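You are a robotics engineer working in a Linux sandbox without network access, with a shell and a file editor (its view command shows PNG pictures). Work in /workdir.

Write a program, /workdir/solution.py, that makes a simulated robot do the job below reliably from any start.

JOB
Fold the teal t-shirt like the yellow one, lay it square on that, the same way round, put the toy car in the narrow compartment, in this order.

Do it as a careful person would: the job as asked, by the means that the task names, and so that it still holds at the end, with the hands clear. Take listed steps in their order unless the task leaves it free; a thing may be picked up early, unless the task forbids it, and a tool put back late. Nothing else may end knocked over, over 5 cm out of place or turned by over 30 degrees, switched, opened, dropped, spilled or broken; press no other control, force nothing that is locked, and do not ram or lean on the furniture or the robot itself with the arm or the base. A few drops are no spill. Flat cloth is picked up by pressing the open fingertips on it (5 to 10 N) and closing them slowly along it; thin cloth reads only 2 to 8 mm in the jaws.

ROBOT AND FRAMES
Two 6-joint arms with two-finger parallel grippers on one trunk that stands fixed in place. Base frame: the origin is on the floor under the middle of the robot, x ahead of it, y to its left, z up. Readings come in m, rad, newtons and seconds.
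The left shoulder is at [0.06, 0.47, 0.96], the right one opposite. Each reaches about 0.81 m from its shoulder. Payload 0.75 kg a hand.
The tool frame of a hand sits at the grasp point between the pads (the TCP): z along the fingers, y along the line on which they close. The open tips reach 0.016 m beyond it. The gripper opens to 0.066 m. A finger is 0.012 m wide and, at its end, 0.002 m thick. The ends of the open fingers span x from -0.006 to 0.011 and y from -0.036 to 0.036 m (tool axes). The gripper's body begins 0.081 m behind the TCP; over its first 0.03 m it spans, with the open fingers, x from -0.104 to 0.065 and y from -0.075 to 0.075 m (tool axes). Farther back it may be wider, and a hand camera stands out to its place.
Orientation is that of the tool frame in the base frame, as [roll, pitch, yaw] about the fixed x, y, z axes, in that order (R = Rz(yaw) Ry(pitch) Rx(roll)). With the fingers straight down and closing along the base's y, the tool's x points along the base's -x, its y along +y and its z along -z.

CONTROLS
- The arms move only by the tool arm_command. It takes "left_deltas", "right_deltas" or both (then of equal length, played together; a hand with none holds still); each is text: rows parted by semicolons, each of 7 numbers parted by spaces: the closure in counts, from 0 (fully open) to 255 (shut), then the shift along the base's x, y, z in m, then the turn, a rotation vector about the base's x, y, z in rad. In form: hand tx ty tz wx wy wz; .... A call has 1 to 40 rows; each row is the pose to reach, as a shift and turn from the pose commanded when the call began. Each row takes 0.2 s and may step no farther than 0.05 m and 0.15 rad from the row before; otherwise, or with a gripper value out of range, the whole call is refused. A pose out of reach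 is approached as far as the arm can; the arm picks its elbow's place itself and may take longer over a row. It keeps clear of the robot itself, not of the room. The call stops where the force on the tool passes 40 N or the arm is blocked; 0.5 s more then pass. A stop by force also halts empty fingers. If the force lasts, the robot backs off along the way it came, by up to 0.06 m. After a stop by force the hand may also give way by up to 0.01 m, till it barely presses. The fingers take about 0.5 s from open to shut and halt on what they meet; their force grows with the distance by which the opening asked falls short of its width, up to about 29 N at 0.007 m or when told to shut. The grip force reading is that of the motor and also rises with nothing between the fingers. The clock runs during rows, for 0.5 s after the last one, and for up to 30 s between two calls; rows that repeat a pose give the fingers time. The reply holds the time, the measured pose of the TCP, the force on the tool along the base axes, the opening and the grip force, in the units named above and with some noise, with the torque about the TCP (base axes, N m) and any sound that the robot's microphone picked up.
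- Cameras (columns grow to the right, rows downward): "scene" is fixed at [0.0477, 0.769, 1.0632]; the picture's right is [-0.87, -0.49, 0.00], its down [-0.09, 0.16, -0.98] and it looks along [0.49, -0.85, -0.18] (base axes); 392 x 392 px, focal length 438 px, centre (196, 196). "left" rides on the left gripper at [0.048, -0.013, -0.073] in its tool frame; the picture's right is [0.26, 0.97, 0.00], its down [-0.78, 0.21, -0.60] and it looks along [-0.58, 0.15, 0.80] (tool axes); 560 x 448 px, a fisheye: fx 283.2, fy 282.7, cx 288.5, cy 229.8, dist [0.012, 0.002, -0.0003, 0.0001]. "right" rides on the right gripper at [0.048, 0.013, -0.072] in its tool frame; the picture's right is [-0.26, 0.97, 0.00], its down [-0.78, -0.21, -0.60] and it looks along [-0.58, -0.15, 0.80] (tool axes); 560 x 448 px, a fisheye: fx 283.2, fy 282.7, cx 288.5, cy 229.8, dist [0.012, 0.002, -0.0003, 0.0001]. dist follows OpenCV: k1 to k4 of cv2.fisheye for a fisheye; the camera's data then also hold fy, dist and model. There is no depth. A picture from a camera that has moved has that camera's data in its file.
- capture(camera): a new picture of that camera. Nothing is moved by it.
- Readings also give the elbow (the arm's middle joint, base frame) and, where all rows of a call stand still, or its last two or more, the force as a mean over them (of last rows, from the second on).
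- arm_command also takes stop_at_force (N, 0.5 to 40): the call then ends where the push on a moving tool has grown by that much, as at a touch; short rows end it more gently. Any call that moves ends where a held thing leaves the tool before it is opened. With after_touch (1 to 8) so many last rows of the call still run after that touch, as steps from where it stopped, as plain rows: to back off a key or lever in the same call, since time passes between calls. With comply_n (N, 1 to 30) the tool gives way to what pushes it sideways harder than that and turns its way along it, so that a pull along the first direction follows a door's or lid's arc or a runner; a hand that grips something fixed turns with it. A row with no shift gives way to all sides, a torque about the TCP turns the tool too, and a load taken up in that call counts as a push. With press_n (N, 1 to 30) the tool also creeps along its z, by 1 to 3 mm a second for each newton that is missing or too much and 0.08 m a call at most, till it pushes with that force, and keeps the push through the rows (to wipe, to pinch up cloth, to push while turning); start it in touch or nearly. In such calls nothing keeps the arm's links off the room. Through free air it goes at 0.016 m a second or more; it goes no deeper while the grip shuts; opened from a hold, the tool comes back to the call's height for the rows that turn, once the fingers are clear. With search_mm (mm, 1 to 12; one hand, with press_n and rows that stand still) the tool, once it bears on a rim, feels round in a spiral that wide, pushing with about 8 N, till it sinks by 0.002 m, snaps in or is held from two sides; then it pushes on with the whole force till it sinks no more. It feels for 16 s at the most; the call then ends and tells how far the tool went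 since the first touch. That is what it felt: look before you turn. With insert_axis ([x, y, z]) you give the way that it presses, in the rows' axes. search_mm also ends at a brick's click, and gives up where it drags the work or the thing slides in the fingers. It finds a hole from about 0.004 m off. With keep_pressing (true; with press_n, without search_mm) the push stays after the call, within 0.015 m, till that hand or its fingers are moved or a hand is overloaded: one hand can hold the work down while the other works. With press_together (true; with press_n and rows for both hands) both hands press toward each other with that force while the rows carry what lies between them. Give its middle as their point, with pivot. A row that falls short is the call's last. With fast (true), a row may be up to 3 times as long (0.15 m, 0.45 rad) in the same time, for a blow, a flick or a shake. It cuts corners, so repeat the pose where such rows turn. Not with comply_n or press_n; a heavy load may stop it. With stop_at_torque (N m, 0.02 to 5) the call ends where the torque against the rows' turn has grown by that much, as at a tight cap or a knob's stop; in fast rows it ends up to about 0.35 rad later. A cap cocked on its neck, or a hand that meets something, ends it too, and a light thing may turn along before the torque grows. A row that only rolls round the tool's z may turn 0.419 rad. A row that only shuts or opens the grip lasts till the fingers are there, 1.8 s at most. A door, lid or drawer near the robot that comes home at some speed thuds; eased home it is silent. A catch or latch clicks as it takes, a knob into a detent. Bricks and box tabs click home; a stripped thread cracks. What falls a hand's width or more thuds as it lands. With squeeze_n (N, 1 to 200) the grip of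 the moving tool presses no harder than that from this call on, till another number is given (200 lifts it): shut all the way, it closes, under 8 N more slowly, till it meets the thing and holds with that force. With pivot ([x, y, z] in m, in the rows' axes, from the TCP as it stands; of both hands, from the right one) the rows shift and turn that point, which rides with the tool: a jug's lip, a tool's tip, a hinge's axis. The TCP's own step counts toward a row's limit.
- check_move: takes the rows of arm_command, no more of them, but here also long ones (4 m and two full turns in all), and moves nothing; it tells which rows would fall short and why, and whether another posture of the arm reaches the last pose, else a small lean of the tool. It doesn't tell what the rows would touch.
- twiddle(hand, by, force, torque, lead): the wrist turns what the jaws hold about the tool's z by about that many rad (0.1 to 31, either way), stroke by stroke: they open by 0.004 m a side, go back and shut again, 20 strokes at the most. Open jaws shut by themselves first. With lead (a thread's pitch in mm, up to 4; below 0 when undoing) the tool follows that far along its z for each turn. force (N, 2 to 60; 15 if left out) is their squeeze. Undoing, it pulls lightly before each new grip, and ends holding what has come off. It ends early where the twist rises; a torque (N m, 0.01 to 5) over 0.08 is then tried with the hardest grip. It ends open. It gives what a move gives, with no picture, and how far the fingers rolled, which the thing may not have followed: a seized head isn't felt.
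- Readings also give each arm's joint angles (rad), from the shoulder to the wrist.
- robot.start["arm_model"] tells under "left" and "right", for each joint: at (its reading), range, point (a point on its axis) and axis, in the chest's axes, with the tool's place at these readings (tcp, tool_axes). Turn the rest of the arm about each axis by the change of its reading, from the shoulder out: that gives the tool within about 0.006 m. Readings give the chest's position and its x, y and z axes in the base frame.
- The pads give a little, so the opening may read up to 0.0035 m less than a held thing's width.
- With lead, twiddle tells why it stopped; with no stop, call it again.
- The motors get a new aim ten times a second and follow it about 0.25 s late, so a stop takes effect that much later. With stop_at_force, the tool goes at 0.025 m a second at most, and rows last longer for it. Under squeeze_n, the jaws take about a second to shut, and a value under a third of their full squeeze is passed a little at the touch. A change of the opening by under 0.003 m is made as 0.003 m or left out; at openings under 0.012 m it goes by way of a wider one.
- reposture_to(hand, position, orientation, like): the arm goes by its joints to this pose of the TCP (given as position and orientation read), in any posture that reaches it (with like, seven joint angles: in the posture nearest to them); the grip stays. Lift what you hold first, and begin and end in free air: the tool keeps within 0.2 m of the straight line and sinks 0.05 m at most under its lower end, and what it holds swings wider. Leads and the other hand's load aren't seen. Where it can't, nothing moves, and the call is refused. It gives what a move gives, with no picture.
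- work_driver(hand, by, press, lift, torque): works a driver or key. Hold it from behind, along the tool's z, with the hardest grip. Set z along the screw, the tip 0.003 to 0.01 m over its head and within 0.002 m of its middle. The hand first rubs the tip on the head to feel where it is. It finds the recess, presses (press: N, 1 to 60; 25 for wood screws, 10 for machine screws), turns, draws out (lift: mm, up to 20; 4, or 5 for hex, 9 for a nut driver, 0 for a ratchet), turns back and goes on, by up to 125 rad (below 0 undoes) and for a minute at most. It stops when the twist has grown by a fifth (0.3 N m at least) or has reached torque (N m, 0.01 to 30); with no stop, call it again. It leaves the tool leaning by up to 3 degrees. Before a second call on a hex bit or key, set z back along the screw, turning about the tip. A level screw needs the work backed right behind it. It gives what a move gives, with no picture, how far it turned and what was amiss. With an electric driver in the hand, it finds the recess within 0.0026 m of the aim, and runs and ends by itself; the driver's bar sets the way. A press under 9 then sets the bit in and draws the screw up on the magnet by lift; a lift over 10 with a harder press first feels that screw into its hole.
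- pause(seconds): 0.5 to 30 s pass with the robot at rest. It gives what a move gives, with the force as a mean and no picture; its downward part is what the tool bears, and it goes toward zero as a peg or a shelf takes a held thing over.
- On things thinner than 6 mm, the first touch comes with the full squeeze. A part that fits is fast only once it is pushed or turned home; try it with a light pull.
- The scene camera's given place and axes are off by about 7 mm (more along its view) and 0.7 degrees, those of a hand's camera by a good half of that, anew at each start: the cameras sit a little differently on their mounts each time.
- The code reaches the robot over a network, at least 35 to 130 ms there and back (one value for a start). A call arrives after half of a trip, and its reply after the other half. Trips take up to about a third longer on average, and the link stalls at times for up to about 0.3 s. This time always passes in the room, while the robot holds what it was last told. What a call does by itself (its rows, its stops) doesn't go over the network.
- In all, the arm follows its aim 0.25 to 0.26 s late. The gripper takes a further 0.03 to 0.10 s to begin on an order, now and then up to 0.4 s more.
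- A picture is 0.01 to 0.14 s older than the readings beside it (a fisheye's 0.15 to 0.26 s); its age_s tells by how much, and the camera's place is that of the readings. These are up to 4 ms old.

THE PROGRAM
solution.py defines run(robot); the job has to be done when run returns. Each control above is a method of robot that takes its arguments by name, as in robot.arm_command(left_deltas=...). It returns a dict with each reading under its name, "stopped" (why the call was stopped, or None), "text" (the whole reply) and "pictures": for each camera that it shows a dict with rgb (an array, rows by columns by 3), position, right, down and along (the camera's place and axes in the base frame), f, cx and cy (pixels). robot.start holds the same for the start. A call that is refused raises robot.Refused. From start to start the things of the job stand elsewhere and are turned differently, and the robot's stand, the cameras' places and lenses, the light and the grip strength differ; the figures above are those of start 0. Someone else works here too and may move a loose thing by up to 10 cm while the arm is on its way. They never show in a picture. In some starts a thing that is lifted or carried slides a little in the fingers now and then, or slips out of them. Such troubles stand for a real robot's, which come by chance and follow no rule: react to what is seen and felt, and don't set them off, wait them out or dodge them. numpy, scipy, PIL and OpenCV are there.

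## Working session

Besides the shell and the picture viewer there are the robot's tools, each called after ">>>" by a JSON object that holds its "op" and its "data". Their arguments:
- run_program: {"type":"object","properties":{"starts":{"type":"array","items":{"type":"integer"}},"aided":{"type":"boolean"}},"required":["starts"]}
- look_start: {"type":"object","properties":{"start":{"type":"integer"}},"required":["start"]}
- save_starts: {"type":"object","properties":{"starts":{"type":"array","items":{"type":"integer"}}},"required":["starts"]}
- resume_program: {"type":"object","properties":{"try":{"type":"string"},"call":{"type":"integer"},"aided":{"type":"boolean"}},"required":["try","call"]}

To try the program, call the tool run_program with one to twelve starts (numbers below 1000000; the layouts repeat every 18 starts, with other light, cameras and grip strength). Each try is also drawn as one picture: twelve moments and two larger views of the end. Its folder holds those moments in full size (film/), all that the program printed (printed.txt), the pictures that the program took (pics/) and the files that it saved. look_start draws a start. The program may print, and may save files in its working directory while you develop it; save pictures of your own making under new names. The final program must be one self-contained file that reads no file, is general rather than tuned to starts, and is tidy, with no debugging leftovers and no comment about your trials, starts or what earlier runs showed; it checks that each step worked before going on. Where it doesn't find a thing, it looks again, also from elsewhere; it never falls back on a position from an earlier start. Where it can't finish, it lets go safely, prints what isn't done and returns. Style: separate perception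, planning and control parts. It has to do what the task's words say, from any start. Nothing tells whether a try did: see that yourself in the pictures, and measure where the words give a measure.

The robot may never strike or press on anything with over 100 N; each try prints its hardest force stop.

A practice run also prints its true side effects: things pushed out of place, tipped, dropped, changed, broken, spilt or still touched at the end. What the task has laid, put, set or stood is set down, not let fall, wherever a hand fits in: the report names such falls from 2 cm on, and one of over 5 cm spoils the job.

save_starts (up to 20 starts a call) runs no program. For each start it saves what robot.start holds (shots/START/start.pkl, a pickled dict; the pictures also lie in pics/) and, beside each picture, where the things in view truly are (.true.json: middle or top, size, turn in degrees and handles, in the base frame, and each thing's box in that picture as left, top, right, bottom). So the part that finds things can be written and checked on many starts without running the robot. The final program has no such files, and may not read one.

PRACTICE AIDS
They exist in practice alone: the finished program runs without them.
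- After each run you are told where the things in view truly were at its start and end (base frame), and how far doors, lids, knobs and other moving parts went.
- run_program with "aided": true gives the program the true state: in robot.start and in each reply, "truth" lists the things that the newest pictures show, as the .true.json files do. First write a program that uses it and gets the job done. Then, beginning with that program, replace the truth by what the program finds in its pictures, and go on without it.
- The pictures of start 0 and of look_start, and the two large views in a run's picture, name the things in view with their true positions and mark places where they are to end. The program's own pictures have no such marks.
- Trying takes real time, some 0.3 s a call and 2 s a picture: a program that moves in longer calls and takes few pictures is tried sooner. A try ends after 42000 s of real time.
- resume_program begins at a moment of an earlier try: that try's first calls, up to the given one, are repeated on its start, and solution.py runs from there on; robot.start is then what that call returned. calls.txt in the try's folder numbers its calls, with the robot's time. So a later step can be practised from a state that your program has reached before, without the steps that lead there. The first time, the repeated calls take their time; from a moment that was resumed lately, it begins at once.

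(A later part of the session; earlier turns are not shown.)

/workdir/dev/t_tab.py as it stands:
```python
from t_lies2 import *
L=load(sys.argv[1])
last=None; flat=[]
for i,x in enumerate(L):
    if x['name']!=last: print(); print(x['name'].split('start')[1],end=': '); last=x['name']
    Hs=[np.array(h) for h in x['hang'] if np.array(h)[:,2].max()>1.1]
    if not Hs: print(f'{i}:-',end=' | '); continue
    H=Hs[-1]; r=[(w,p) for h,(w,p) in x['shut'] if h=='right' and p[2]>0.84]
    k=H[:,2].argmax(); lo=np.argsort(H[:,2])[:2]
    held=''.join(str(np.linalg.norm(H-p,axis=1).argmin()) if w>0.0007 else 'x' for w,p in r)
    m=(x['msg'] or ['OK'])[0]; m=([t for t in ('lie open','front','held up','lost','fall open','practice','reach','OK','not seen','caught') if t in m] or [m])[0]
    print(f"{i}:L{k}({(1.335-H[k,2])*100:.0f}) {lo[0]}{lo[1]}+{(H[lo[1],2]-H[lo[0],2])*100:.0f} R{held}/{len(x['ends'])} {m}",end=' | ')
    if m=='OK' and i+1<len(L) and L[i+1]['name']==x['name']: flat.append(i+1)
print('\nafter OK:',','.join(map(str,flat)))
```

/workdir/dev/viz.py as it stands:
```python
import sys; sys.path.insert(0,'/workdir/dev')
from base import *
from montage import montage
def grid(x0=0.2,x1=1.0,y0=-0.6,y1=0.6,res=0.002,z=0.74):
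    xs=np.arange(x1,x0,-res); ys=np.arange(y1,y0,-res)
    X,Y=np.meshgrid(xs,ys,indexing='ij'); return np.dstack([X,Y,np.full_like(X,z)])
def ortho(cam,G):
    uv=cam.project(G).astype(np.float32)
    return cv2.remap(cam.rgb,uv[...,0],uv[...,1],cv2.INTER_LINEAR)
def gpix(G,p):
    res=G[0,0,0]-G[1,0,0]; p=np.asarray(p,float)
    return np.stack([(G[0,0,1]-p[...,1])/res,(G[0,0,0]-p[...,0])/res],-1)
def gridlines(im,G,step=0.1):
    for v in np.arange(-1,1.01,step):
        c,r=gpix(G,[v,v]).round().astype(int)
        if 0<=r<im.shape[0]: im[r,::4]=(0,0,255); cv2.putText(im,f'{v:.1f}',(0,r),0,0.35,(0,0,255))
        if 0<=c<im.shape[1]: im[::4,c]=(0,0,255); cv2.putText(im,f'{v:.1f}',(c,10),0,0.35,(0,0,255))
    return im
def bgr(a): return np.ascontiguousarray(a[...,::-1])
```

>>> {"op": "run_program", "data": {"starts": [99,100,101,102,103,104,105,106,107,108,109,110], "aided": true}}

```text
start 99: the program ran to its end; ended at 318 s after 173 calls; force stops 0; side effects: none; picture: runs/060_start99/film.png
truly, at the start (base frame, m): teal t-shirt middle [0.551, 0.259, 0.762], its own corners (two of the hem, then the upper outer ends) [[0.465, 0.259, 0.742], [0.539, 0.175, 0.741], [0.599, 0.184, 0.741], [0.456, 0.332, 0.741]], the middle of its top edge [0.612, 0.251, 0.742], 25% lying open; toy car middle [0.353, -0.347, 0.759], turned -115.0 degrees; narrow compartment top [0.503, -0.328, 0.77], turned -66.0 degrees; pink gift box middle [0.614, -0.278, 0.774], turned -66.0 degrees; folded yellow t-shirt middle [0.643, -0.263, 0.774], turned -66.0 degrees; folded white t-shirt middle [0.642, -0.263, 0.754], turned -66.0 degrees
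truly, at the end (base frame, m): teal t-shirt middle [0.407, 0.134, 0.745], its own corners (two of the hem, then the upper outer ends) [[0.516, -0.072, 0.742], [0.363, -0.044, 0.746], [0.441, 0.218, 0.753], [0.593, 0.228, 0.743]], the middle of its top edge [0.381, 0.305, 0.742], 74% lying open; toy car middle [0.353, -0.347, 0.759], turned -115.0 degrees; narrow compartment top [0.503, -0.328, 0.77], turned -66.0 degrees; pink gift box middle [0.614, -0.278, 0.774], turned -66.0 degrees; small glue bottle middle [0.435, -0.57, 0.793], turned -90.0 degrees; folded yellow t-shirt middle [0.643, -0.263, 0.774], turned -66.0 degrees; folded white t-shirt middle [0.642, -0.263, 0.754], turned -66.0 degrees; spare roller sleeve middle [0.513, -0.545, 0.77], turned 90.0 degrees; round paste brush middle [0.346, -0.604, 0.757], turned 0.0 degrees
Trouble in spread: a hand was opened for practice
Trouble in spread: the shirt has not come to lie open
halted

start 100: the program ran to its end; ended at 297 s after 169 calls; force stops 0; side effects: none; picture: runs/060_start100/film.png
truly, at the start (base frame, m): teal t-shirt middle [0.591, 0.444, 0.762], its own corners (two of the hem, then the upper outer ends) [[0.507, 0.466, 0.742], [0.558, 0.366, 0.741], [0.618, 0.36, 0.741], [0.517, 0.539, 0.741]], the middle of its top edge [0.648, 0.422, 0.742], 25% lying open; toy car middle [0.399, -0.311, 0.759], turned 84.0 degrees; narrow compartment top [0.515, -0.22, 0.77], turned -82.0 degrees; pink gift box middle [0.635, -0.203, 0.774], turned -82.0 degrees; folded yellow t-shirt middle [0.668, -0.198, 0.774], turned -82.0 degrees; folded white t-shirt middle [0.668, -0.196, 0.754], turned -82.0 degrees; small glue bottle middle [0.485, -0.42, 0.793], turned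 -90.0 degrees; spare roller sleeve middle [0.563, -0.395, 0.77], turned 90.0 degrees; round paste brush middle [0.396, -0.454, 0.757], turned 0.0 degrees
truly, at the end (base frame, m): teal t-shirt middle [0.455, 0.138, 0.747], its own corners (two of the hem, then the upper outer ends) [[0.554, -0.066, 0.744], [0.411, -0.042, 0.763], [0.495, 0.227, 0.748], [0.649, 0.234, 0.745]], the middle of its top edge [0.427, 0.3, 0.742], 69% lying open; toy car middle [0.399, -0.311, 0.759], turned 84.0 degrees; narrow compartment top [0.511, -0.234, 0.77], turned -93.0 degrees; round paste brush middle [0.396, -0.454, 0.757], turned 0.0 degrees; small glue bottle middle [0.485, -0.42, 0.793], turned -90.0 degrees; pink gift box middle [0.633, -0.24, 0.774], turned -93.0 degrees; small glue bottle middle [0.485, -0.492, 0.793], turned -70.0 degrees; spare roller sleeve middle [0.563, -0.395, 0.77], turned 90.0 degrees; spare roller sleeve middle [0.563, -0.458, 0.77], turned 90.0 degrees; red nozzle cap middle [0.455, -0.56, 0.751], turned 90.0 degrees; folded yellow t-shirt middle [0.667, -0.241, 0.774], turned -93.0 degrees; folded white t-shirt middle [0.667, -0.242, 0.754], turned -93.0 degrees
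Trouble in spread: a hand was opened for practice
Trouble in spread: the shirt has not come to lie open
halted

start 101: the program ran to its end; ended at 652 s after 360 calls; force stops 0; side effects: none; picture: runs/060_start101/film.png
truly, at the start (base frame, m): teal t-shirt middle [0.569, 0.298, 0.762], its own corners (two of the hem, then the upper outer ends) [[0.482, 0.307, 0.742], [0.547, 0.216, 0.741], [0.608, 0.219, 0.741], [0.482, 0.381, 0.741]], the middle of its top edge [0.628, 0.284, 0.742], 25% lying open; toy car middle [0.444, -0.375, 0.759], turned -73.0 degrees
truly, at the end (base frame, m): teal t-shirt middle [0.505, 0.142, 0.746], its own corners (two of the hem, then the upper outer ends) [[0.628, -0.049, 0.742], [0.447, -0.056, 0.75], [0.545, 0.223, 0.749], [0.687, 0.255, 0.746]], the middle of its top edge [0.455, 0.306, 0.742], 70% lying open; toy car middle [0.444, -0.375, 0.759], turned -73.0 degrees; narrow compartment top [0.612, -0.264, 0.77], turned -116.0 degrees
Trouble in spread: a hand was opened for practice
Trouble in spread: the shirt has not come to lie open
Trouble in spread: the shirt has not come to lie open
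Trouble in spread: the shirt has not come to lie open
Trouble in spread: the shirt has not come to lie open
Trouble in spread: the shirt has not come to lie open
Trouble in spread: the shirt has not come to lie open
halted

start 102: the program ran to its end; ended at 518 s after 288 calls; force stops 0; side effects: none; picture: runs/060_start102/film.png
truly, at the start (base frame, m): teal t-shirt middle [0.448, 0.273, 0.762], its own corners (two of the hem, then the upper outer ends) [[0.372, 0.313, 0.742], [0.399, 0.204, 0.741], [0.456, 0.185, 0.741], [0.397, 0.382, 0.741]], the middle of its top edge [0.499, 0.238, 0.742], 25% lying open; toy car middle [0.289, -0.329, 0.759], turned -179.0 degrees; narrow compartment top [0.508, -0.204, 0.77], turned -87.0 degrees; pink gift box middle [0.63, -0.197, 0.774], turned -87.0 degrees; folded yellow t-shirt middle [0.663, -0.194, 0.774], turned -87.0 degrees; folded white t-shirt middle [0.663, -0.192, 0.754], turned -87.0 degrees
truly, at the end (base frame, m): teal t-shirt middle [0.383, 0.14, 0.746], its own corners (two of the hem, then the upper outer ends) [[0.489, -0.06, 0.742], [0.328, -0.04, 0.746], [0.417, 0.221, 0.748], [0.558, 0.242, 0.742]], the middle of its top edge [0.366, 0.305, 0.742], 72% lying open; toy car middle [0.289, -0.329, 0.759], turned -179.0 degrees; narrow compartment top [0.509, -0.234, 0.77], turned -93.0 degrees; small glue bottle middle [0.385, -0.52, 0.793], turned -90.0 degrees; pink gift box middle [0.631, -0.241, 0.774], turned -93.0 degrees; spare roller sleeve middle [0.463, -0.495, 0.77], turned 90.0 degrees; round paste brush middle [0.296, -0.554, 0.757], turned 0.0 degrees; small glue bottle middle [0.385, -0.592, 0.793], turned -70.0 degrees; spare roller sleeve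 middle [0.463, -0.558, 0.77], turned 90.0 degrees; folded yellow t-shirt middle [0.664, -0.242, 0.774], turned -93.0 degrees; folded white t-shirt middle [0.664, -0.243, 0.754], turned -93.0 degrees
Trouble in spread: a hand was opened for practice
Trouble in spread: the shirt has not come to lie open
Trouble in spread: the shirt has not come to lie open
halted

start 103: the program ran to its end; ended at 935 s after 509 calls; force stops 0; side effects: none; picture: runs/060_start103/film.png
truly, at the start (base frame, m): teal t-shirt middle [0.523, 0.363, 0.762], its own corners (two of the hem, then the upper outer ends) [[0.437, 0.374, 0.742], [0.5, 0.281, 0.741], [0.56, 0.283, 0.741], [0.437, 0.448, 0.741]], the middle of its top edge [0.582, 0.347, 0.742], 26% lying open; toy car middle [0.447, -0.27, 0.759], turned 84.0 degrees; narrow compartment top [0.599, -0.178, 0.77], turned -117.0 degrees
truly, at the end (base frame, m): teal t-shirt middle [0.48, 0.134, 0.748], its own corners (two of the hem, then the upper outer ends) [[0.608, -0.038, 0.742], [0.401, -0.045, 0.745], [0.485, 0.196, 0.75], [0.636, 0.259, 0.741]], the middle of its top edge [0.444, 0.29, 0.742], 71% lying open; toy car middle [0.447, -0.27, 0.759], turned 84.0 degrees; narrow compartment top [0.591, -0.239, 0.77], turned -87.0 degrees; small glue bottle middle [0.485, -0.52, 0.793], turned -90.0 degrees; round paste brush middle [0.396, -0.554, 0.757], turned 0.0 degrees; spare roller sleeve middle [0.563, -0.495, 0.77], turned 90.0 degrees; pink gift box middle [0.712, -0.232, 0.774], turned -87.0 degrees; small glue bottle middle [0.485, -0.592, 0.793], turned -70.0 degrees
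Trouble in spread: a hand was opened for practice
Trouble in spread: the shirt has not come to lie open
Trouble in spread: the shirt has not come to lie open
Trouble in spread: the shirt has not come to lie open
Trouble in spread: the shirt has not come to lie open
Trouble in spread: the shirt has not come to lie open
halted

start 104: the program ran to its end; ended at 922 s after 523 calls; force stops 0; side effects: none; picture: runs/060_start104/film.png
truly, at the start (base frame, m): teal t-shirt middle [0.465, 0.269, 0.762], its own corners (two of the hem, then the upper outer ends) [[0.381, 0.292, 0.742], [0.432, 0.192, 0.741], [0.492, 0.185, 0.741], [0.391, 0.365, 0.741]], the middle of its top edge [0.522, 0.246, 0.742], 25% lying open; toy car middle [0.348, -0.358, 0.759], turned -56.0 degrees; narrow compartment top [0.505, -0.282, 0.77], turned -99.0 degrees; pink gift box middle [0.625, -0.302, 0.774], turned -99.0 degrees; pink lid middle [0.765, 0.29, 0.765], turned 2.0 degrees; folded yellow t-shirt middle [0.657, -0.306, 0.774], turned -99.0 degrees
truly, at the end (base frame, m): teal t-shirt middle [0.667, -0.309, 0.8], its own corners (two of the hem, then the upper outer ends) [[0.733, -0.308, 0.801], [0.731, -0.353, 0.786], [0.695, -0.303, 0.795], [0.645, -0.285, 0.796]], the middle of its top edge [0.751, -0.304, 0.787], 26% lying open; toy car middle [0.505, -0.278, 0.789], turned -98.0 degrees; narrow compartment top [0.505, -0.28, 0.77], turned -98.0 degrees; small glue bottle middle [0.385, -0.52, 0.793], turned -90.0 degrees; spare roller sleeve middle [0.463, -0.495, 0.77], turned 90.0 degrees; pink gift box middle [0.626, -0.297, 0.774], turned -98.0 degrees; spare roller sleeve middle [0.463, -0.558, 0.77], turned 90.0 degrees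; round paste brush middle [0.296, -0.554, 0.757], turned 0.0 degrees; small glue bottle middle [0.385, -0.592, 0.793], turned -70.0 degrees; folded yellow t-shirt middle [0.66, -0.301, 0.774], turned -98.0 degrees; folded white t-shirt middle [0.659, -0.302, 0.754], turned -98.0 degrees
Trouble in fold_side: a hand was opened for practice
The shirt is folded anew: it does not lie square on the yellow one
Trouble in spread: the shirt has not come to lie open
Trouble in spread: the shirt has not come to lie open
undone []

start 105: the program ran to its end; ended at 744 s after 418 calls; force stops 0; side effects: none; picture: runs/060_start105/film.png
truly, at the start (base frame, m): teal t-shirt middle [0.411, 0.293, 0.762], its own corners (two of the hem, then the upper outer ends) [[0.327, 0.271, 0.742], [0.42, 0.21, 0.741], [0.475, 0.234, 0.741], [0.299, 0.34, 0.741]], the middle of its top edge [0.471, 0.302, 0.742], 26% lying open; toy car middle [0.338, -0.162, 0.759], turned -149.0 degrees; narrow compartment top [0.496, -0.21, 0.77], turned -106.0 degrees
truly, at the end (base frame, m): teal t-shirt middle [0.38, 0.116, 0.748], its own corners (two of the hem, then the upper outer ends) [[0.482, -0.09, 0.742], [0.326, -0.046, 0.745], [0.404, 0.205, 0.749], [0.56, 0.214, 0.745]], the middle of its top edge [0.363, 0.276, 0.742], 71% lying open; toy car middle [0.338, -0.162, 0.759], turned -149.0 degrees; narrow compartment top [0.49, -0.236, 0.77], turned -87.0 degrees; pink gift box middle [0.612, -0.229, 0.774], turned -87.0 degrees; small glue bottle middle [0.385, -0.52, 0.793], turned -90.0 degrees; spare roller sleeve middle [0.463, -0.495, 0.77], turned 90.0 degrees; round paste brush middle [0.296, -0.554, 0.757], turned 0.0 degrees; folded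 yellow t-shirt middle [0.645, -0.226, 0.774], turned -87.0 degrees; small glue bottle middle [0.385, -0.592, 0.793], turned -70.0 degrees; spare roller sleeve middle [0.463, -0.558, 0.77], turned 90.0 degrees; folded white t-shirt middle [0.645, -0.225, 0.754], turned -87.0 degrees
Trouble in spread: a hand was opened for practice
Trouble in spread: the shirt has not come to lie open
Trouble in spread: the right hand lost its hold
Trouble in spread: the shirt has not come to lie open
Trouble in spread: the shirt has not come to lie open
Trouble in spread: the shirt has not come to lie open
Trouble in spread: the shirt has not come to lie open
halted

start 106: the program ran to its end; ended at 1685 s after 1187 calls; force stops 4, the hardest at 65 N; side effects: none; picture: runs/060_start106/film.png
truly, at the start (base frame, m): teal t-shirt middle [0.464, 0.357, 0.762], its own corners (two of the hem, then the upper outer ends) [[0.38, 0.38, 0.742], [0.43, 0.28, 0.741], [0.49, 0.273, 0.741], [0.391, 0.453, 0.741]], the middle of its top edge [0.521, 0.334, 0.742], 26% lying open; toy car middle [0.401, -0.311, 0.759], turned 64.0 degrees; narrow compartment top [0.312, -0.104, 0.77], turned -90.0 degrees; pink gift box middle [0.434, -0.104, 0.774], turned -90.0 degrees; folded yellow t-shirt middle [0.467, -0.103, 0.774], turned -90.0 degrees; folded white t-shirt middle [0.467, -0.104, 0.754], turned -90.0 degrees; spare roller sleeve middle [0.463, -0.395, 0.77], turned 90.0 degrees; small glue bottle middle [0.385, -0.42, 0.793], turned -90.0 degrees
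truly, at the end (base frame, m): teal t-shirt middle [0.432, 0.109, 0.764], its own corners (two of the hem, then the upper outer ends) [[0.453, 0.202, 0.742], [0.358, 0.111, 0.743], [0.51, 0.198, 0.741], [0.461, 0.145, 0.779]], the middle of its top edge [0.385, 0.068, 0.774], 21% lying open; toy car middle [0.264, -0.113, 0.759], turned 0.0 degrees; narrow compartment top [0.208, -0.242, 0.77], turned -90.0 degrees; folded yellow t-shirt middle [0.364, -0.241, 0.774], turned -89.0 degrees; small glue bottle middle [0.385, -0.42, 0.793], turned -90.0 degrees; folded white t-shirt middle [0.364, -0.241, 0.754], turned -89.0 degrees; spare roller sleeve middle [0.463, -0.395, 0.77], turned 90.0 degrees; pink gift box middle [0.33, -0.242, 0.774], turned -90.0 degrees; small glue bottle middle [0.385, -0.492, 0.793], turned -70.0 degrees; spare roller sleeve middle [0.463, -0.458, 0.77], turned 90.0 degrees; round paste brush middle [0.296, -0.454, 0.757], turned 0.0 degrees; spare roller sleeve middle [0.463, -0.521, 0.77], turned 90.0 degrees; red nozzle cap middle [0.355, -0.56, 0.751], turned 90.0 degrees; red nozzle cap middle [0.4, -0.56, 0.751], turned 90.0 degrees; spare roller sleeve middle [0.463, -0.584, 0.77], turned 90.0 degrees
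arm can: row 1 (row 1: the arm would meet the robot's body; short by 0.027 m and 0.0 rad)
Trouble in spread: an arm is held up: right hand out of reach, approached as far as the arm can: row 1 (row 1: the arm would meet the robot's body; short by 0.026 m and 0.0 rad)
Trouble in spread: an arm is held up: right hand out of reach, approached as far as the arm can: row 1 (row 1: the arm would meet the robot's body; short by 0.026 m and 0.0 rad)
Trouble in spread: an arm is held up: right hand out of reach, approached as far as the arm can: row 1 (row 1: the arm would meet the robot's body; short by 0.025 m and 0.0 rad)
Trouble in spread: an arm is held up: right hand out of reach, approached as far as the arm can: row 1 (row 1: the arm would meet the robot's body; short by 0.025 m and 0.0 rad)
Trouble in spread: an arm is held up: right hand out of reach, approached as far as the arm can: row 1 (row 1: the arm would meet the robot's body; short by 0.025 m and 0.0 rad)
Trouble in spread: an arm is held up: right hand out of reach, approached as far as the arm can: row 1 (row 1: the arm would meet the robot's body; short by 0.025 m and 0.0 rad)
Trouble in spread: an arm is held up: right hand out of reach, approached as far as the arm can: row 1 (row 1: the arm would meet the robot's body; short by 0.025 m and 0.0 rad)
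Trouble in spread: an arm is held up: right hand out of reach, approached as far as the arm can: row 1 (row 1: the arm would meet the robot's body; short by 0.027 m and 0.0 rad)
Trouble in spread: an arm is held up: right hand out of reach, approached as far as the arm can: row 1 (row 1: the arm would meet the robot's body; short by 0.024 m and 0.0 rad)
Trouble in tidy_up: an arm is held up: right hand out of reach, approached as far as the arm can: row 1 (row 1: the arm would meet the robot's body; short by 0.026 m and 0.0 rad)
Trouble in tidy_up: an arm is held up: right hand out of reach, approached as far as the arm can: row 1 (row 1: the arm would meet the robot's body; short by 0.024 m and 0.0 rad)
Trouble in tidy_up: an arm is held up: right hand out of reach, approached as far as the arm can: row 1 (row 1: the arm would meet the robot's body; short by 0.025 m and 0.0 rad)
Trouble in tidy_up: an arm is held up: right hand out of reach, approached as far as the arm can: row 1 (row 1: the arm would meet the robot's body; short by 0.027 m and 0.017 rad)
undone ['fold the t-shirt', 'lay it on the yellow one', 'put the car in the compartment']

start 107: the program ran to its end; ended at 471 s after 272 calls; force stops 0; side effects: none; picture: runs/060_start107/film.png
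truly, at the start (base frame, m): teal t-shirt middle [0.487, 0.161, 0.762], its own corners (two of the hem, then the upper outer ends) [[0.401, 0.156, 0.742], [0.48, 0.077, 0.741], [0.539, 0.09, 0.741], [0.387, 0.228, 0.741]], the middle of its top edge [0.548, 0.157, 0.742], 25% lying open; toy car middle [0.38, -0.346, 0.759], turned -87.0 degrees; narrow compartment top [0.488, -0.366, 0.77], turned -83.0 degrees; pink gift box middle [0.609, -0.352, 0.774], turned -83.0 degrees; folded yellow t-shirt middle [0.641, -0.347, 0.774], turned -83.0 degrees; folded white t-shirt middle [0.642, -0.345, 0.754], turned -83.0 degrees; spare roller sleeve middle [0.513, -0.645, 0.77], turned 90.0 degrees; small glue bottle middle [0.435, -0.67, 0.793], turned -90.0 degrees; spare roller sleeve middle [0.513, -0.708, 0.77], turned 90.0 degrees; round paste brush middle [0.346, -0.704, 0.757], turned 0.0 degrees; small glue bottle middle [0.435, -0.742, 0.793], turned -70.0 degrees
truly, at the end (base frame, m): teal t-shirt middle [0.404, 0.124, 0.748], its own corners (two of the hem, then the upper outer ends) [[0.491, -0.08, 0.744], [0.364, -0.035, 0.748], [0.423, 0.197, 0.751], [0.58, 0.171, 0.741]], the middle of its top edge [0.395, 0.29, 0.742], 67% lying open; toy car middle [0.38, -0.346, 0.759], turned -87.0 degrees; narrow compartment top [0.488, -0.366, 0.77], turned -83.0 degrees; pink gift box middle [0.609, -0.352, 0.774], turned -83.0 degrees; folded yellow t-shirt middle [0.641, -0.347, 0.774], turned -83.0 degrees; folded white t-shirt middle [0.642, -0.345, 0.754], turned -83.0 degrees
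Trouble in spread: a hand was opened for practice
Trouble in spread: the shirt has not come to lie open
Trouble in spread: the shirt has not come to lie open
Trouble in spread: the shirt has not come to lie open
Trouble in spread: the shirt has not come to lie open
halted

start 108: the program ran to its end; ended at 1121 s after 625 calls; force stops 0; side effects: none; picture: runs/060_start108/film.png
truly, at the start (base frame, m): teal t-shirt middle [0.573, 0.34, 0.762], its own corners (two of the hem, then the upper outer ends) [[0.488, 0.322, 0.742], [0.578, 0.256, 0.741], [0.635, 0.278, 0.741], [0.464, 0.392, 0.741]], the middle of its top edge [0.634, 0.346, 0.742], 26% lying open; toy car middle [0.475, -0.253, 0.759], turned 115.0 degrees
truly, at the end (base frame, m): teal t-shirt middle [0.744, -0.279, 0.801], its own corners (two of the hem, then the upper outer ends) [[0.789, -0.213, 0.792], [0.813, -0.265, 0.791], [0.763, -0.26, 0.796], [0.713, -0.253, 0.798]], the middle of its top edge [0.839, -0.25, 0.787], 28% lying open; toy car middle [0.604, -0.317, 0.789], turned 99.0 degrees; narrow compartment top [0.601, -0.314, 0.77], turned -81.0 degrees; small glue bottle middle [0.485, -0.52, 0.793], turned -90.0 degrees; round paste brush middle [0.396, -0.554, 0.757], turned 0.0 degrees; spare roller sleeve middle [0.563, -0.495, 0.77], turned 90.0 degrees; small glue bottle middle [0.485, -0.592, 0.793], turned -70.0 degrees; pink gift box middle [0.722, -0.296, 0.774], turned -81.0 degrees
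Trouble in lay_on_pile: a hand was opened for practice
The shirt is folded anew: its front is not on top
Trouble in spread: the shirt does not fall open
Trouble in spread: the shirt does not fall open
Trouble in spread: the shirt has not come to lie open
Trouble in spread: the shirt has not come to lie open
Trouble in stow_car: the thing was not caught by its body
undone []

start 109: the program ran to its end; ended at 473 s after 254 calls; force stops 0; side effects: none; picture: runs/060_start109/film.png
truly, at the start (base frame, m): teal t-shirt middle [0.519, 0.275, 0.762], its own corners (two of the hem, then the upper outer ends) [[0.433, 0.266, 0.742], [0.516, 0.191, 0.741], [0.574, 0.207, 0.741], [0.415, 0.337, 0.741]], the middle of its top edge [0.58, 0.275, 0.742], 26% lying open; toy car middle [0.458, -0.415, 0.759], turned 60.0 degrees; narrow compartment top [0.62, -0.337, 0.77], turned -63.0 degrees
truly, at the end (base frame, m): teal t-shirt middle [0.46, 0.164, 0.746], its own corners (two of the hem, then the upper outer ends) [[0.582, -0.018, 0.742], [0.404, -0.039, 0.751], [0.496, 0.232, 0.751], [0.633, 0.276, 0.746]], the middle of its top edge [0.41, 0.328, 0.742], 75% lying open; toy car middle [0.458, -0.415, 0.759], turned 60.0 degrees; narrow compartment top [0.62, -0.337, 0.77], turned -63.0 degrees; small glue bottle middle [0.485, -0.52, 0.793], turned -90.0 degrees; round paste brush middle [0.396, -0.554, 0.757], turned 0.0 degrees; spare roller sleeve middle [0.563, -0.495, 0.77], turned 90.0 degrees
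Trouble in spread: a hand was opened for practice
Trouble in spread: the right hand lost its hold
Trouble in spread: the shirt has not come to lie open
Trouble in spread: the shirt has not come to lie open
halted

start 110: the program ran to its end; ended at 916 s after 527 calls; force stops 0; side effects: none; picture: runs/060_start110/film.png
truly, at the start (base frame, m): teal t-shirt middle [0.472, 0.385, 0.762], its own corners (two of the hem, then the upper outer ends) [[0.386, 0.389, 0.742], [0.456, 0.302, 0.741], [0.516, 0.308, 0.741], [0.38, 0.463, 0.741]], the middle of its top edge [0.533, 0.375, 0.742], 25% lying open; toy car middle [0.421, -0.144, 0.759], turned -91.0 degrees; narrow compartment top [0.505, -0.285, 0.77], turned -92.0 degrees; pink gift box middle [0.627, -0.289, 0.774], turned -92.0 degrees; folded yellow t-shirt middle [0.659, -0.289, 0.774], turned -92.0 degrees; small glue bottle middle [0.435, -0.47, 0.793], turned -90.0 degrees; folded white t-shirt middle [0.66, -0.29, 0.754], turned -92.0 degrees; spare roller sleeve middle [0.513, -0.445, 0.77], turned 90.0 degrees
truly, at the end (base frame, m): teal t-shirt middle [0.449, 0.183, 0.75], its own corners (two of the hem, then the upper outer ends) [[0.634, 0.308, 0.742], [0.611, 0.033, 0.742], [0.319, 0.004, 0.741], [0.326, 0.37, 0.741]], the middle of its top edge [0.344, 0.181, 0.744], 72% lying open; toy car middle [0.421, -0.144, 0.759], turned -91.0 degrees; narrow compartment top [0.505, -0.285, 0.77], turned -92.0 degrees; small glue bottle middle [0.435, -0.47, 0.793], turned -90.0 degrees; spare roller sleeve middle [0.513, -0.445, 0.77], turned 90.0 degrees; round paste brush middle [0.346, -0.504, 0.757], turned 0.0 degrees; pink gift box middle [0.627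, -0.289, 0.774], turned -92.0 degrees; small glue bottle middle [0.435, -0.542, 0.793], turned -70.0 degrees; spare roller sleeve middle [0.513, -0.508, 0.77], turned 90.0 degrees; folded yellow t-shirt middle [0.659, -0.289, 0.774], turned -92.0 degrees; spare roller sleeve middle [0.513, -0.571, 0.77], turned 90.0 degrees; folded white t-shirt middle [0.66, -0.29, 0.754], turned -92.0 degrees
Trouble in spread: a hand was opened for practice
Trouble in spread: the shirt has not come to lie open
Trouble in spread: the hands do not hold the ends of one side
Trouble in spread: the shirt has not come to lie open
Trouble in spread: the shirt has not come to lie open
Trouble in spread: the shirt has not come to lie open
Trouble in spread: the shirt has not come to lie open
Trouble in spread: the shirt has not come to lie open
Trouble in spread: the shirt has not come to lie open
Trouble in spread: the shirt has not come to lie open
Trouble in spread: the shirt has not come to lie open
halted
```

```bash
cd /workdir/dev; python3 t_lies.py 060_ >/dev/null; python3 t_tab.py 060_ | fold -w 200; python3 t_pair.py 060_; grep -n "NOTE" ../runs/060_start106/log.txt | grep -v "find_shirt\|fit_pattern" | cut -c1-170 | sed -n 1,95p
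```

```text
100: 0:L3(1) 12+2 R1/1 practice | 1:L2(0) 03+2 R3/1 lie open | 2:L3(0) 12+3 R1/1 OK | 
101: 3:L3(1) 12+2 R1/1 practice | 4:L2(1) 03+3 R0/2 lie open | 5:L3(-0) 21+18 R2/2 lie open | 6:L2(4) 03+0 R3/1 lie open | 7:L0(1) 21+17 R2/2 lie open | 8:L2(0) 03+3 R0/2 lie open | 9:L0(1) 24+7 R2/2 
lie open | 10:L3(2) 12+2 R1/1 OK | 
102: 11:L3(0) 12+2 R1/1 practice | 12:L1(-0) 34+5 Rxx3/3 lie open | 13:L3(3) 21+1 Rx2/2 lie open | 14:L2(0) 03+3 Rxx3/3 OK | 
103: 15:L3(1) 12+2 R1/1 practice | 16:L4(1) 01+5 R0/1 lie open | 17:L0(2) 24+5 Rx4/3 lie open | 18:L3(3) 12+4 R1/2 lie open | 19:L1(1) 34+7 R3/2 lie open | 20:L2(2) 03+4 R0/1 OK | 21:L1(-1) 43+2 Rx4/3
 lie open | 22:L3(1) 12+4 R1/2 OK | 
104: 23:L3(1) 12+1 R1/1 OK | 24:- | 25:L0(8) 24+6 Rx2/2 lie open | 26:L2(1) 30+1 R3/1 lie open | 27:L3(0) 12+1 R1/1 OK | 
105: 28:L3(1) 12+2 R1/1 practice | 29:L4(6) 01+6 R0/1 lie open | 30:L0(-1) 24+3 R2/2 lost | 31:L4(1) 01+3 R0/1 lie open | 32:L0(-1) 24+4 Rx2/3 lie open | 33:L2(-0) 03+1 R0/1 lie open | 34:L3(0) 12+1 R
x2/2 lie open | 35:L2(-0) 03+3 Rx0/2 OK | 
106: 36:L3(1) 12+2 R1/1 OK | 37:- | 38:- | 39:- | 40:- | 41:- | 42:- | 43:- | 44:- | 45:- | 46:- | 47:- | 48:- | 49:- | 50:- | 51:- | 52:- | 53:- | 54:- | 55:- | 56:- | 57:- | 58:- | 59:- | 60:- | 61:
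- | 62:- | 63:- | 64:- | 65:- | 66:- | 
107: 67:L3(0) 12+2 R1/1 practice | 68:L3(3) 21+2 R2/1 lie open | 69:L3(2) 21+2 R2/1 lie open | 70:L2(7) 30+0 R3/1 lie open | 71:L2(3) 30+1 R3/1 lie open | 72:L3(0) 12+2 R1/1 OK | 
108: 73:L3(1) 12+2 R1/1 OK | 74:L3(4) 21+4 R/1 fall open | 75:L3(6) 12+3 R/1 fall open | 76:L0(2) 24+4 R4/2 lie open | 77:L2(1) 03+2 R0/2 OK | 78:L2(0) 03+1 R3/2 lie open | 79:L3(-1) 12+2 R1/1 OK | 
109: 80:L3(0) 12+2 R1/1 practice | 81:L1(0) 34+6 Rxx3/4 lost | 82:L4(1) 01+4 Rx0/3 lie open | 83:L0(2) 24+4 R4/1 lie open | 84:L3(2) 12+1 R1/1 OK | 
110: 85:L3(0) 12+2 R1/1 practice | 86:L1(3) 34+2 Rx4/2 lie open | 87:L4(-1) 10+0 R0/1 Trouble in spread: the hands do not hold the ends of one side | 88:L1(3) 43+5 R4/1 lie open | 89:L4(-1) 01+2 R1/1 
lie open | 90:L0(10) 42+6 R4/1 lie open | 91:L4(-1) 01+1 R0/2 OK | 92:L0(9) 42+5 R4/1 lie open | 93:L4(-2) 10+3 Rx0/2 lie open | 94:L1(2) 43+1 R4/1 lie open | 95:L2(2) 31+9 R3/1 lie open | 96:L3(1) 12
+1 Rx2/2 lie open | 
99: 97:- | 98:L1(3) 34+2 R4/1 lie open | 99:L2(2) 03+5 R0/1 OK | 
after OK: 21,24,37,74,78,92
16
1:NOTE CLOCK 05:48:40 2
2:NOTE STEP survey after call 2 t=2.8 real=2
35:NOTE calibrate [0.2333 0.8987 0.567 ]
36:NOTE find_pile c=[ 0.458 -0.105] yaw=1 size=[0.178 0.16 ]
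37:NOTE find_car c=[ 0.398 -0.31 ] yaw=65 size=[0.074 0.041]
38:NOTE find_box c=[ 0.431 -0.104] yaw=-0 size=[0.308 0.209]
40:NOTE find_compartment c=[ 0.308 -0.103] yaw=-0 size=[0.056 0.203]
41:NOTE STEP spread after call 34 t=34.7 real=129
52:NOTE find_car c=[ 0.398 -0.309] yaw=64 size=[0.074 0.041]
53:NOTE parking_place c=[ 0.289 -0.308] yaw=150 size=[0.074 0.041]
56:NOTE find_car c=[ 0.397 -0.311] yaw=64 size=[0.074 0.041]
60:NOTE SHUT {'right': (0.0269, [0.394, -0.309, 0.757])}
67:NOTE find_car c=[ 0.288 -0.309] yaw=150 size=[0.074 0.041]
68:NOTE parking_place c=[ 0.289 -0.308] yaw=150 size=[0.074 0.041]
73:NOTE find_box c=[ 0.429 -0.102] yaw=0 size=[0.307 0.212]
77:NOTE SHUT {'right': (0.0027, [0.274, -0.102, 0.784])}
85:NOTE find_box c=[ 0.534 -0.227] yaw=1 size=[0.308 0.213]
95:NOTE open_sleeves []
96:NOTE corner_to_lift (array([0.377, 0.447]), 77)
101:NOTE SHUT {'left': (0.0046, [0.384, 0.434, 0.741])}
106:NOTE hanging_ends ([[0.426, 0.06, 0.934], [0.42, 0.118, 0.938]], array([0.417, 0.118, 1.338]))
107:NOTE free_approach -35
110:NOTE SHUT {'right': (0.0019, [0.434, 0.063, 0.925])}
122:NOTE SHUT {'left': (0.0044, [0.535, 0.204, 0.741])}
130:NOTE STEP fold_side after call 109 t=182.4 real=673
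139:NOTE folded_edge [62 64 65 64 63 62 63 64 63 63 61 61 62 63 65 64]
143:NOTE SHUT {'left': (0.0038, [0.545, 0.233, 0.74])}
147:NOTE SHUT {'right': (0.0042, [0.466, -0.036, 0.743])}
154:NOTE STEP fold_across after call 125 t=215.0 real=857
166:NOTE STEP fold_across after call 136 t=239.1 real=955
181:NOTE SCOOP {'left': (0.0042, [0.337, 0.212, 0.747]), 'right': (0.005, [0.316, 0.114, 0.747])}
185:NOTE DROP collar_flip ['left'] 2
187:NOTE PRINT Trouble in fold_across: a hand was opened for practice
193:NOTE STEP fold_across after call 158 t=272.6 real=1117
218:NOTE SCOOP {'left': (0.0053, [0.301, 0.19, 0.748]), 'right': (0.0048, [0.3, 0.079, 0.747])}
225:NOTE STEP lay_on_pile after call 181 t=312.8 real=1301
233:NOTE packet_fault None size=[0.193 0.192] star=[-0.015 -0.007] out=0.004 creases=0
239:NOTE find_box c=[ 0.534 -0.228] yaw=1 size=[0.307 0.212]
240:NOTE find_pile c=[ 0.561 -0.227] yaw=1 size=[0.18  0.162]
241:NOTE find_compartment c=[ 0.41  -0.231] yaw=1 size=[0.055 0.203]
242:NOTE box_for_laying c=[ 0.4  -0.23] yaw=15 size=[0.308 0.209]
245:NOTE find_car c=[ 0.288 -0.31 ] yaw=150 size=[0.074 0.041]
246:NOTE parking_place c=[0.293 0.064] yaw=90 size=[0.074 0.041]
249:NOTE find_car c=[ 0.288 -0.309] yaw=151 size=[0.074 0.041]
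253:NOTE SHUT {'right': (0.0269, [0.288, -0.306, 0.757])}
261:NOTE find_car c=[0.299 0.062] yaw=91 size=[0.074 0.041]
262:NOTE parking_place c=[0.297 0.064] yaw=0 size=[0.074 0.041]
267:NOTE SHUT {'right': (0.0027, [0.379, -0.232, 0.784])}
271:NOTE STEP lay_on_pile after call 219 t=381.6 real=1349
279:NOTE packet_fault None size=[0.194 0.191] star=[-0.021 -0.004] out=0.005 creases=0
285:NOTE find_box c=[ 0.4   -0.232] yaw=15 size=[0.308 0.212]
286:NOTE find_pile c=[ 0.428 -0.224] yaw=14 size=[0.179 0.161]
287:NOTE find_compartment c=[ 0.284 -0.264] yaw=15 size=[0.061 0.203]
288:NOTE box_for_laying c=[ 0.4   -0.232] yaw=15 size=[0.308 0.209]
297:NOTE SCOOP {'left': (0.0071, [0.498, 0.173, 0.748]), 'right': (0.0067, [0.502, 0.067, 0.748])}
304:NOTE STEP check_pile after call 241 t=426.0 real=1607
321:NOTE packet_fault it is creased size=[0.199 0.182] star=[-0.01   0.003] out=0.003 creases=378
322:NOTE PRINT The shirt is folded anew: it is creased
323:NOTE STEP spread after call 257 t=449.2 real=1624
330:NOTE STEP fetch after call 263 t=455.5 real=1629
343:NOTE SHUT {'right': (0.0032, [0.486, -0.131, 0.786])}
348:NOTE STEP spread after call 279 t=484.8 real=1847
358:NOTE find_car c=[0.299 0.062] yaw=91 size=[0.074 0.041]
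359:NOTE parking_place c=[ 0.269 -0.124] yaw=0 size=[0.074 0.041]
362:NOTE find_car c=[0.299 0.067] yaw=91 size=[0.074 0.041]
366:NOTE SHUT {'left': (0.0269, [0.299, 0.068, 0.758])}
367:NOTE STOP 509.6 stopped in row 9 (left hand): the held thing left the tool; the commanded pose is now the measured one
369:NOTE PRINT Trouble in spread: the left hand lost its hold
374:NOTE STEP spread after call 302 t=516.8 real=1872
384:NOTE find_car c=[ 0.248 -0.026] yaw=117 size=[0.074 0.041]
385:NOTE parking_place c=[ 0.269 -0.124] yaw=0 size=[0.074 0.041]
389:NOTE find_car c=[ 0.247 -0.022] yaw=117 size=[0.074 0.041]
393:NOTE SHUT {'right': (0.0269, [0.25, -0.026, 0.757])}
400:NOTE find_car c=[ 0.301 -0.115] yaw=-174 size=[0.074 0.041]
401:NOTE parking_place c=[ 0.269 -0.124] yaw=0 size=[0.074 0.041]
404:NOTE find_car c=[ 0.301 -0.114] yaw=-175 size=[0.074 0.041]
406:NOTE STOP 559.7 stopped in row 3 (right hand): the force on the tool passed its limit at 48 N (the readings are from after the stop); the commanded pose is now the me
407:NOTE STOP 561.0 stopped in row 2 (right hand): the force on the tool passed its limit at 49 N (the readings are from after the stop); the commanded pose is now the me
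410:NOTE SHUT {'right': (0.0, [0.308, -0.103, 0.807])}
413:NOTE STOP 565.6 stopped in row 3 (right hand): the force on the tool passed its limit at 54 N (the readings are from after the stop); the commanded pose is now the me
416:NOTE SHUT {'right': (0.0, [0.304, -0.108, 0.807])}
419:NOTE STOP 570.2 stopped in row 3 (right hand): the force on the tool passed its limit at 65 N (the readings are from after the stop); the commanded pose is now the me
422:NOTE SHUT {'right': (0.0, [0.305, -0.109, 0.807])}
424:NOTE PRINT Trouble in spread: the thing was not caught by its body
429:NOTE STEP spread after call 348 t=579.6 real=1927
440:NOTE find_car c=[ 0.302 -0.112] yaw=12 size=[0.074 0.041]
441:NOTE parking_place c=[ 0.269 -0.124] yaw=0 size=[0.074 0.041]
444:NOTE find_car c=[ 0.301 -0.111] yaw=12 size=[0.074 0.041]
448:NOTE SHUT {'right': (0.037, [0.303, -0.113, 0.757])}
453:NOTE SHUT {'right': (0.0361, [0.301, -0.108, 0.769])}
458:NOTE SHUT {'right': (0.0351, [0.3, -0.113, 0.77])}
465:NOTE find_car c=[ 0.27  -0.121] yaw=-180 size=[0.074 0.041]
466:NOTE parking_place c=[ 0.269 -0.124] yaw=0 size=[0.074 0.041]
471:NOTE find_box c=[ 0.343 -0.25 ] yaw=0 size=[0.303 0.214]
473:NOTE STOP 632.1 right hand out of reach, approached as far as the arm can: row 5 (row 5: the arm would meet the robot's body; short by 0.017 m and 0.0 rad)
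```

```bash
cd /workdir/dev; sed -n '304,347p;352,368p' ../runs/060_start106/log.txt | cut -c1-170
```

```text
NOTE STEP check_pile after call 241 t=426.0 real=1607
  #242 t=430.7 (1610s) make_room_for left tip=[0.333  0.4212 1.0447] e=[ 2.9  1.2 -5.4] eR=[ 0.   0.5 -0. ] w=0.0659 m=0.49 F=[11.1, -2.7, 3.6]
  #243 t=433.5 (1611s) views_of right tip=[ 0.3884 -0.1935  1.0711] e=[ 0.3 -0.5  0. ] eR=[ 0.  -0.3 -0.2] w=0.0655 m=0.46 F=[-11.3, -11.2, -9.5]
  shot 52 right [[0.485, -0.178, 0.794], [0.381, -0.154, 0.791], [0.405, -0.26, 0.79], [0.424, -0.172, 0.803]] [0.523, -0.181, 0.786] 0.835
NOTE find_shirt n=1 shot=52 c=[ 0.423 -0.212] yaw=19 size=[0.2   0.183] star=[ 0.4122 -0.213 ] whole=False
  #246 t=436.9 (1614s) views_of right tip=[ 0.3886 -0.2488  1.0659] e=[ 2.   0.2 -5.2] eR=[-0.7  0.2 -0.2] w=0.0655 m=0.46 F=[14.3, 10.4, 7.0]
  shot 53 right [[0.485, -0.178, 0.794], [0.381, -0.154, 0.791], [0.405, -0.26, 0.79], [0.424, -0.172, 0.803]] [0.523, -0.181, 0.786] 0.835
NOTE find_shirt n=2 shot=53 c=[ 0.423 -0.213] yaw=19 size=[0.199 0.183] star=[ 0.4123 -0.2134] whole=False
  #249 t=441.1 (1617s) views_of right tip=[ 0.4429 -0.1494  1.0698] e=[-0.8 -0.5 -3. ] eR=[0.1 0.4 0.1] w=0.0655 m=0.29 F=[-17.8, -17.1, -13.4]
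  shot 54 right [[0.485, -0.178, 0.794], [0.381, -0.154, 0.791], [0.405, -0.26, 0.79], [0.424, -0.172, 0.803]] [0.523, -0.181, 0.786] 0.835
NOTE find_shirt n=3 shot=54 c=[ 0.423 -0.211] yaw=18 size=[0.2   0.182] star=[ 0.4123 -0.2131] whole=False
  #252 t=444.8 (1620s) views_of right tip=[ 0.5073 -0.3035  1.0633] e=[ 3.4  0.7 -7.8] eR=[-0.3  0.4 -0.1] w=0.0655 m=0.30 F=[24.6, 9.6, 9.2]
  shot 55 right [[0.485, -0.178, 0.794], [0.381, -0.154, 0.791], [0.405, -0.26, 0.79], [0.424, -0.172, 0.803]] [0.523, -0.181, 0.786] 0.835
NOTE find_shirt n=4 shot=55 c=[ 0.422 -0.212] yaw=20 size=[0.199 0.183] star=[ 0.412  -0.2128] whole=False
  #255 t=448.1 (1622s) views_of right tip=[ 0.3071 -0.2311  1.0668] e=[ 2.5  0.8 -4.2] eR=[-0.5  0.3 -0.3] w=0.0655 m=0.38 F=[9.5, 9.2, 5.7]
  shot 56 right [[0.485, -0.178, 0.794], [0.381, -0.154, 0.791], [0.405, -0.26, 0.79], [0.424, -0.172, 0.803]] [0.523, -0.181, 0.786] 0.835
NOTE find_shirt n=5 shot=56 c=[ 0.422 -0.212] yaw=19 size=[0.199 0.182] star=[ 0.412  -0.2125] whole=False
NOTE packet_fault it is creased size=[0.199 0.182] star=[-0.01   0.003] out=0.003 creases=378
NOTE PRINT The shirt is folded anew: it is creased
NOTE STEP spread after call 257 t=449.2 real=1624
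  #258 t=450.9 (1625s) views_of right tip=[ 0.3783 -0.1855  1.0994] e=[ 2.2 -1.7 -1.6] eR=[-0.  -0.  -0.4] w=0.0655 m=0.34 F=[-12.3, -10.6, -11.3]
  shot 57 right [[0.485, -0.178, 0.794], [0.381, -0.154, 0.791], [0.405, -0.26, 0.79], [0.424, -0.172, 0.803]] [0.523, -0.181, 0.786] 0.835
NOTE find_shirt n=1 shot=57 c=[ 0.438 -0.214] yaw=19 size=[0.233 0.212] star=[ 0.4257 -0.2162] whole=True
  #261 t=454.3 (1627s) views_of right tip=[ 0.3763 -0.2348  1.0959] e=[ 1.9  0.1 -5.2] eR=[-0.5  0.2 -0.1] w=0.0655 m=0.35 F=[14.7, 11.2, 9.5]
  shot 58 right [[0.485, -0.178, 0.794], [0.381, -0.154, 0.791], [0.405, -0.26, 0.79], [0.424, -0.172, 0.803]] [0.523, -0.181, 0.786] 0.835
NOTE find_shirt n=2 shot=58 c=[ 0.437 -0.214] yaw=19 size=[0.233 0.212] star=[ 0.4254 -0.2143] whole=True
NOTE STEP fetch after call 263 t=455.5 real=1629
  #264 t=457.9 (1630s) views_of right tip=[ 0.391  -0.1865  1.0984] e=[-0.2 -0.7 -2.6] eR=[-0.2  0.1 -0. ] w=0.0655 m=0.32 F=[-13.3, -11.6, -11.3]
  shot 59 right [[0.485, -0.178, 0.794], [0.381, -0.154, 0.791], [0.405, -0.26, 0.79], [0.424, -0.172, 0.803]] [0.523, -0.181, 0.786] 0.835
NOTE find_shirt n=1 shot=59 c=[ 0.426 -0.213] yaw=19 size=[0.208 0.189] star=[ 0.4148 -0.2142] whole=False
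  #267 t=461.4 (1632s) views_of right tip=[ 0.392  -0.2348  1.0957] e=[ 2.5  1.9 -5.4] eR=[-0.6  0.3 -0.2] w=0.0655 m=0.33 F=[14.5, 10.6, 8.8]
  shot 60 right [[0.485, -0.178, 0.794], [0.381, -0.154, 0.791], [0.405, -0.26, 0.79], [0.424, -0.172, 0.803]] [0.523, -0.181, 0.786] 0.835
NOTE find_shirt n=2 shot=60 c=[ 0.426 -0.213] yaw=19 size=[0.208 0.189] star=[ 0.4145 -0.2136] whole=False
  #270 t=465.7 (1635s) views_of right tip=[ 0.4375 -0.1541  1.1014] e=[-0.4  0.3 -3.1] eR=[ 0.1  0.4 -0.2] w=0.0655 m=0.22 F=[-18.8, -15.8, -13.6]
  shot 61 right [[0.485, -0.178, 0.794], [0.381, -0.154, 0.791], [0.405, -0.26, 0.79], [0.424, -0.172, 0.803]] [0.523, -0.181, 0.786] 0.835
NOTE find_shirt n=3 shot=61 c=[ 0.426 -0.212] yaw=19 size=[0.208 0.189] star=[ 0.4144 -0.2139] whole=True
  #273 t=469.8 (1641s) pinch right tip=[ 0.4942 -0.1446  0.8053] e=[ 2.2 -2.6 -1.7] eR=[-0.4  0.1 -0.2] w=0.0405 m=0.30 F=[2.5, 2.1, 3.7]
  #274 t=471.7 (1668s) move right tip=[ 0.4899 -0.1361  0.786 ] e=[2.3 5.  6.8] eR=[ 0.8 -1.  -0.2] w=0.0399 m=0.37 F=[13.9, 11.2, 13.7]
  #275 t=473.7 (1707s) _logged_set right tip=[ 0.4859 -0.1312  0.7856] e=[-1.6  9.9  6.5] eR=[ 0.9 -0.8  0.1] w=0.0032 m=0.37 F=[10.8, 13.5, 13.5]
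NOTE SHUT {'right': (0.0032, [0.486, -0.131, 0.786])}
  #276 t=475.2 (1734s) move right tip=[ 0.4914 -0.1464  0.8439] e=[-0.6 -4.4 -8.1] eR=[-0.8  0.5  0. ] w=0.0029 m=0.41 F=[-1.2, -0.3, -7.6]
  #277 t=481.9 (1818s) move right tip=[0.3837 0.0605 0.7667] e=[ 0.2  0.3 -3.3] eR=[-0.3 -0.1 -0.1] w=0.0029 m=0.15 F=[-13.2, -23.7, 2.6]
  #278 t=482.9 (1830s) _logged_set right tip=[0.383  0.0607 0.7638] e=[-0.6  0.4 -6.2] eR=[-0.5 -0.  -0.1] w=0.0399 m=0.15 F=[4.7, 7.2, 2.2]
  #279 t=484.8 (1847s) move right tip=[0.3814 0.06   0.9058] e=[-2.1 -0.3 -4.2] eR=[-0.2  0.  -0.1] w=0.0399 m=0.20 F=[-7.3, -12.5, -5.8]
NOTE find_shirt n=1 shot=62 c=[0.449 0.11 ] yaw=9 size=[0.188 0.169] star=None whole=True
  #284 t=493.7 (1856s) views_of left tip=[0.3741 0.1414 1.0948] e=[ 2.  -1.3 -6.3] eR=[0.6 0.5 0.2] w=0.0659 m=0.24 F=[16.1, -17.0, 11.7]
  shot 63 left [[0.453, 0.202, 0.742], [0.358, 0.111, 0.743], [0.51, 0.198, 0.741], [0.461, 0.145, 0.779]] [0.385, 0.068, 0.774] 0.811
NOTE find_shirt n=2 shot=63 c=[0.448 0.11 ] yaw=10 size=[0.188 0.169] star=None whole=True
  #287 t=497.2 (1858s) views_of left tip=[0.2764 0.0246 0.9792] e=[-0.5  1.9 -1.9] eR=[0.2 0.2 0. ] w=0.0659 m=0.33 F=[0.8, -1.9, 4.4]
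  shot 64 left [[0.453, 0.202, 0.742], [0.358, 0.111, 0.743], [0.51, 0.198, 0.741], [0.461, 0.145, 0.779]] [0.385, 0.068, 0.774] 0.811
NOTE find_car c=[0.299 0.062] yaw=91 size=[0.074 0.041]
NOTE parking_place c=[ 0.269 -0.124] yaw=0 size=[0.074 0.041]
  #290 t=501.0 (1861s) carry_car left tip=[0.298  0.0618 0.8666] e=[-0.9 -0.1 -2.4] eR=[0.1 0.3 0.5] w=0.0659 m=0.66 F=[7.5, -12.2, -0.4]
  shot 65 left [[0.453, 0.202, 0.742], [0.358, 0.111, 0.743], [0.51, 0.198, 0.741], [0.461, 0.145, 0.779]] [0.385, 0.068, 0.774] 0.811
NOTE find_car c=[0.299 0.067] yaw=91 size=[0.074 0.041]
  #293 t=503.8 (1864s) move left tip=[0.298  0.0687 0.7968] e=[-0.8  1.7 -2.2] eR=[0.  0.2 0.1] w=0.0561 m=0.63 F=[0.4, -3.1, 5.0]
  #294 t=505.1 (1864s) move left tip=[0.2989 0.068  0.7591] e=[-0.7  2.7 -2.1] eR=[0.4 0.4 0.1] w=0.0561 m=0.56 F=[-1.0, 3.3, 5.0]
  #295 t=506.8 (1865s) _logged_set left tip=[0.2986 0.068  0.7578] e=[-1.   2.7 -3.4] eR=[0.5 0.5 0.2] w=0.0269 m=0.56 F=[-2.7, 5.0, 3.3]
NOTE SHUT {'left': (0.0269, [0.299, 0.068, 0.758])}
NOTE STOP 509.6 stopped in row 9 (left hand): the held thing left the tool; the commanded pose is now the measured one
  #296 t=509.6 (1868s) move left tip=[ 0.2853 -0.0137  0.7722] e=[0. 0. 0.] eR=[0. 0. 0.] w=0.0 m=0.26 F=[-0.8, 2.9, 0.4]
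```

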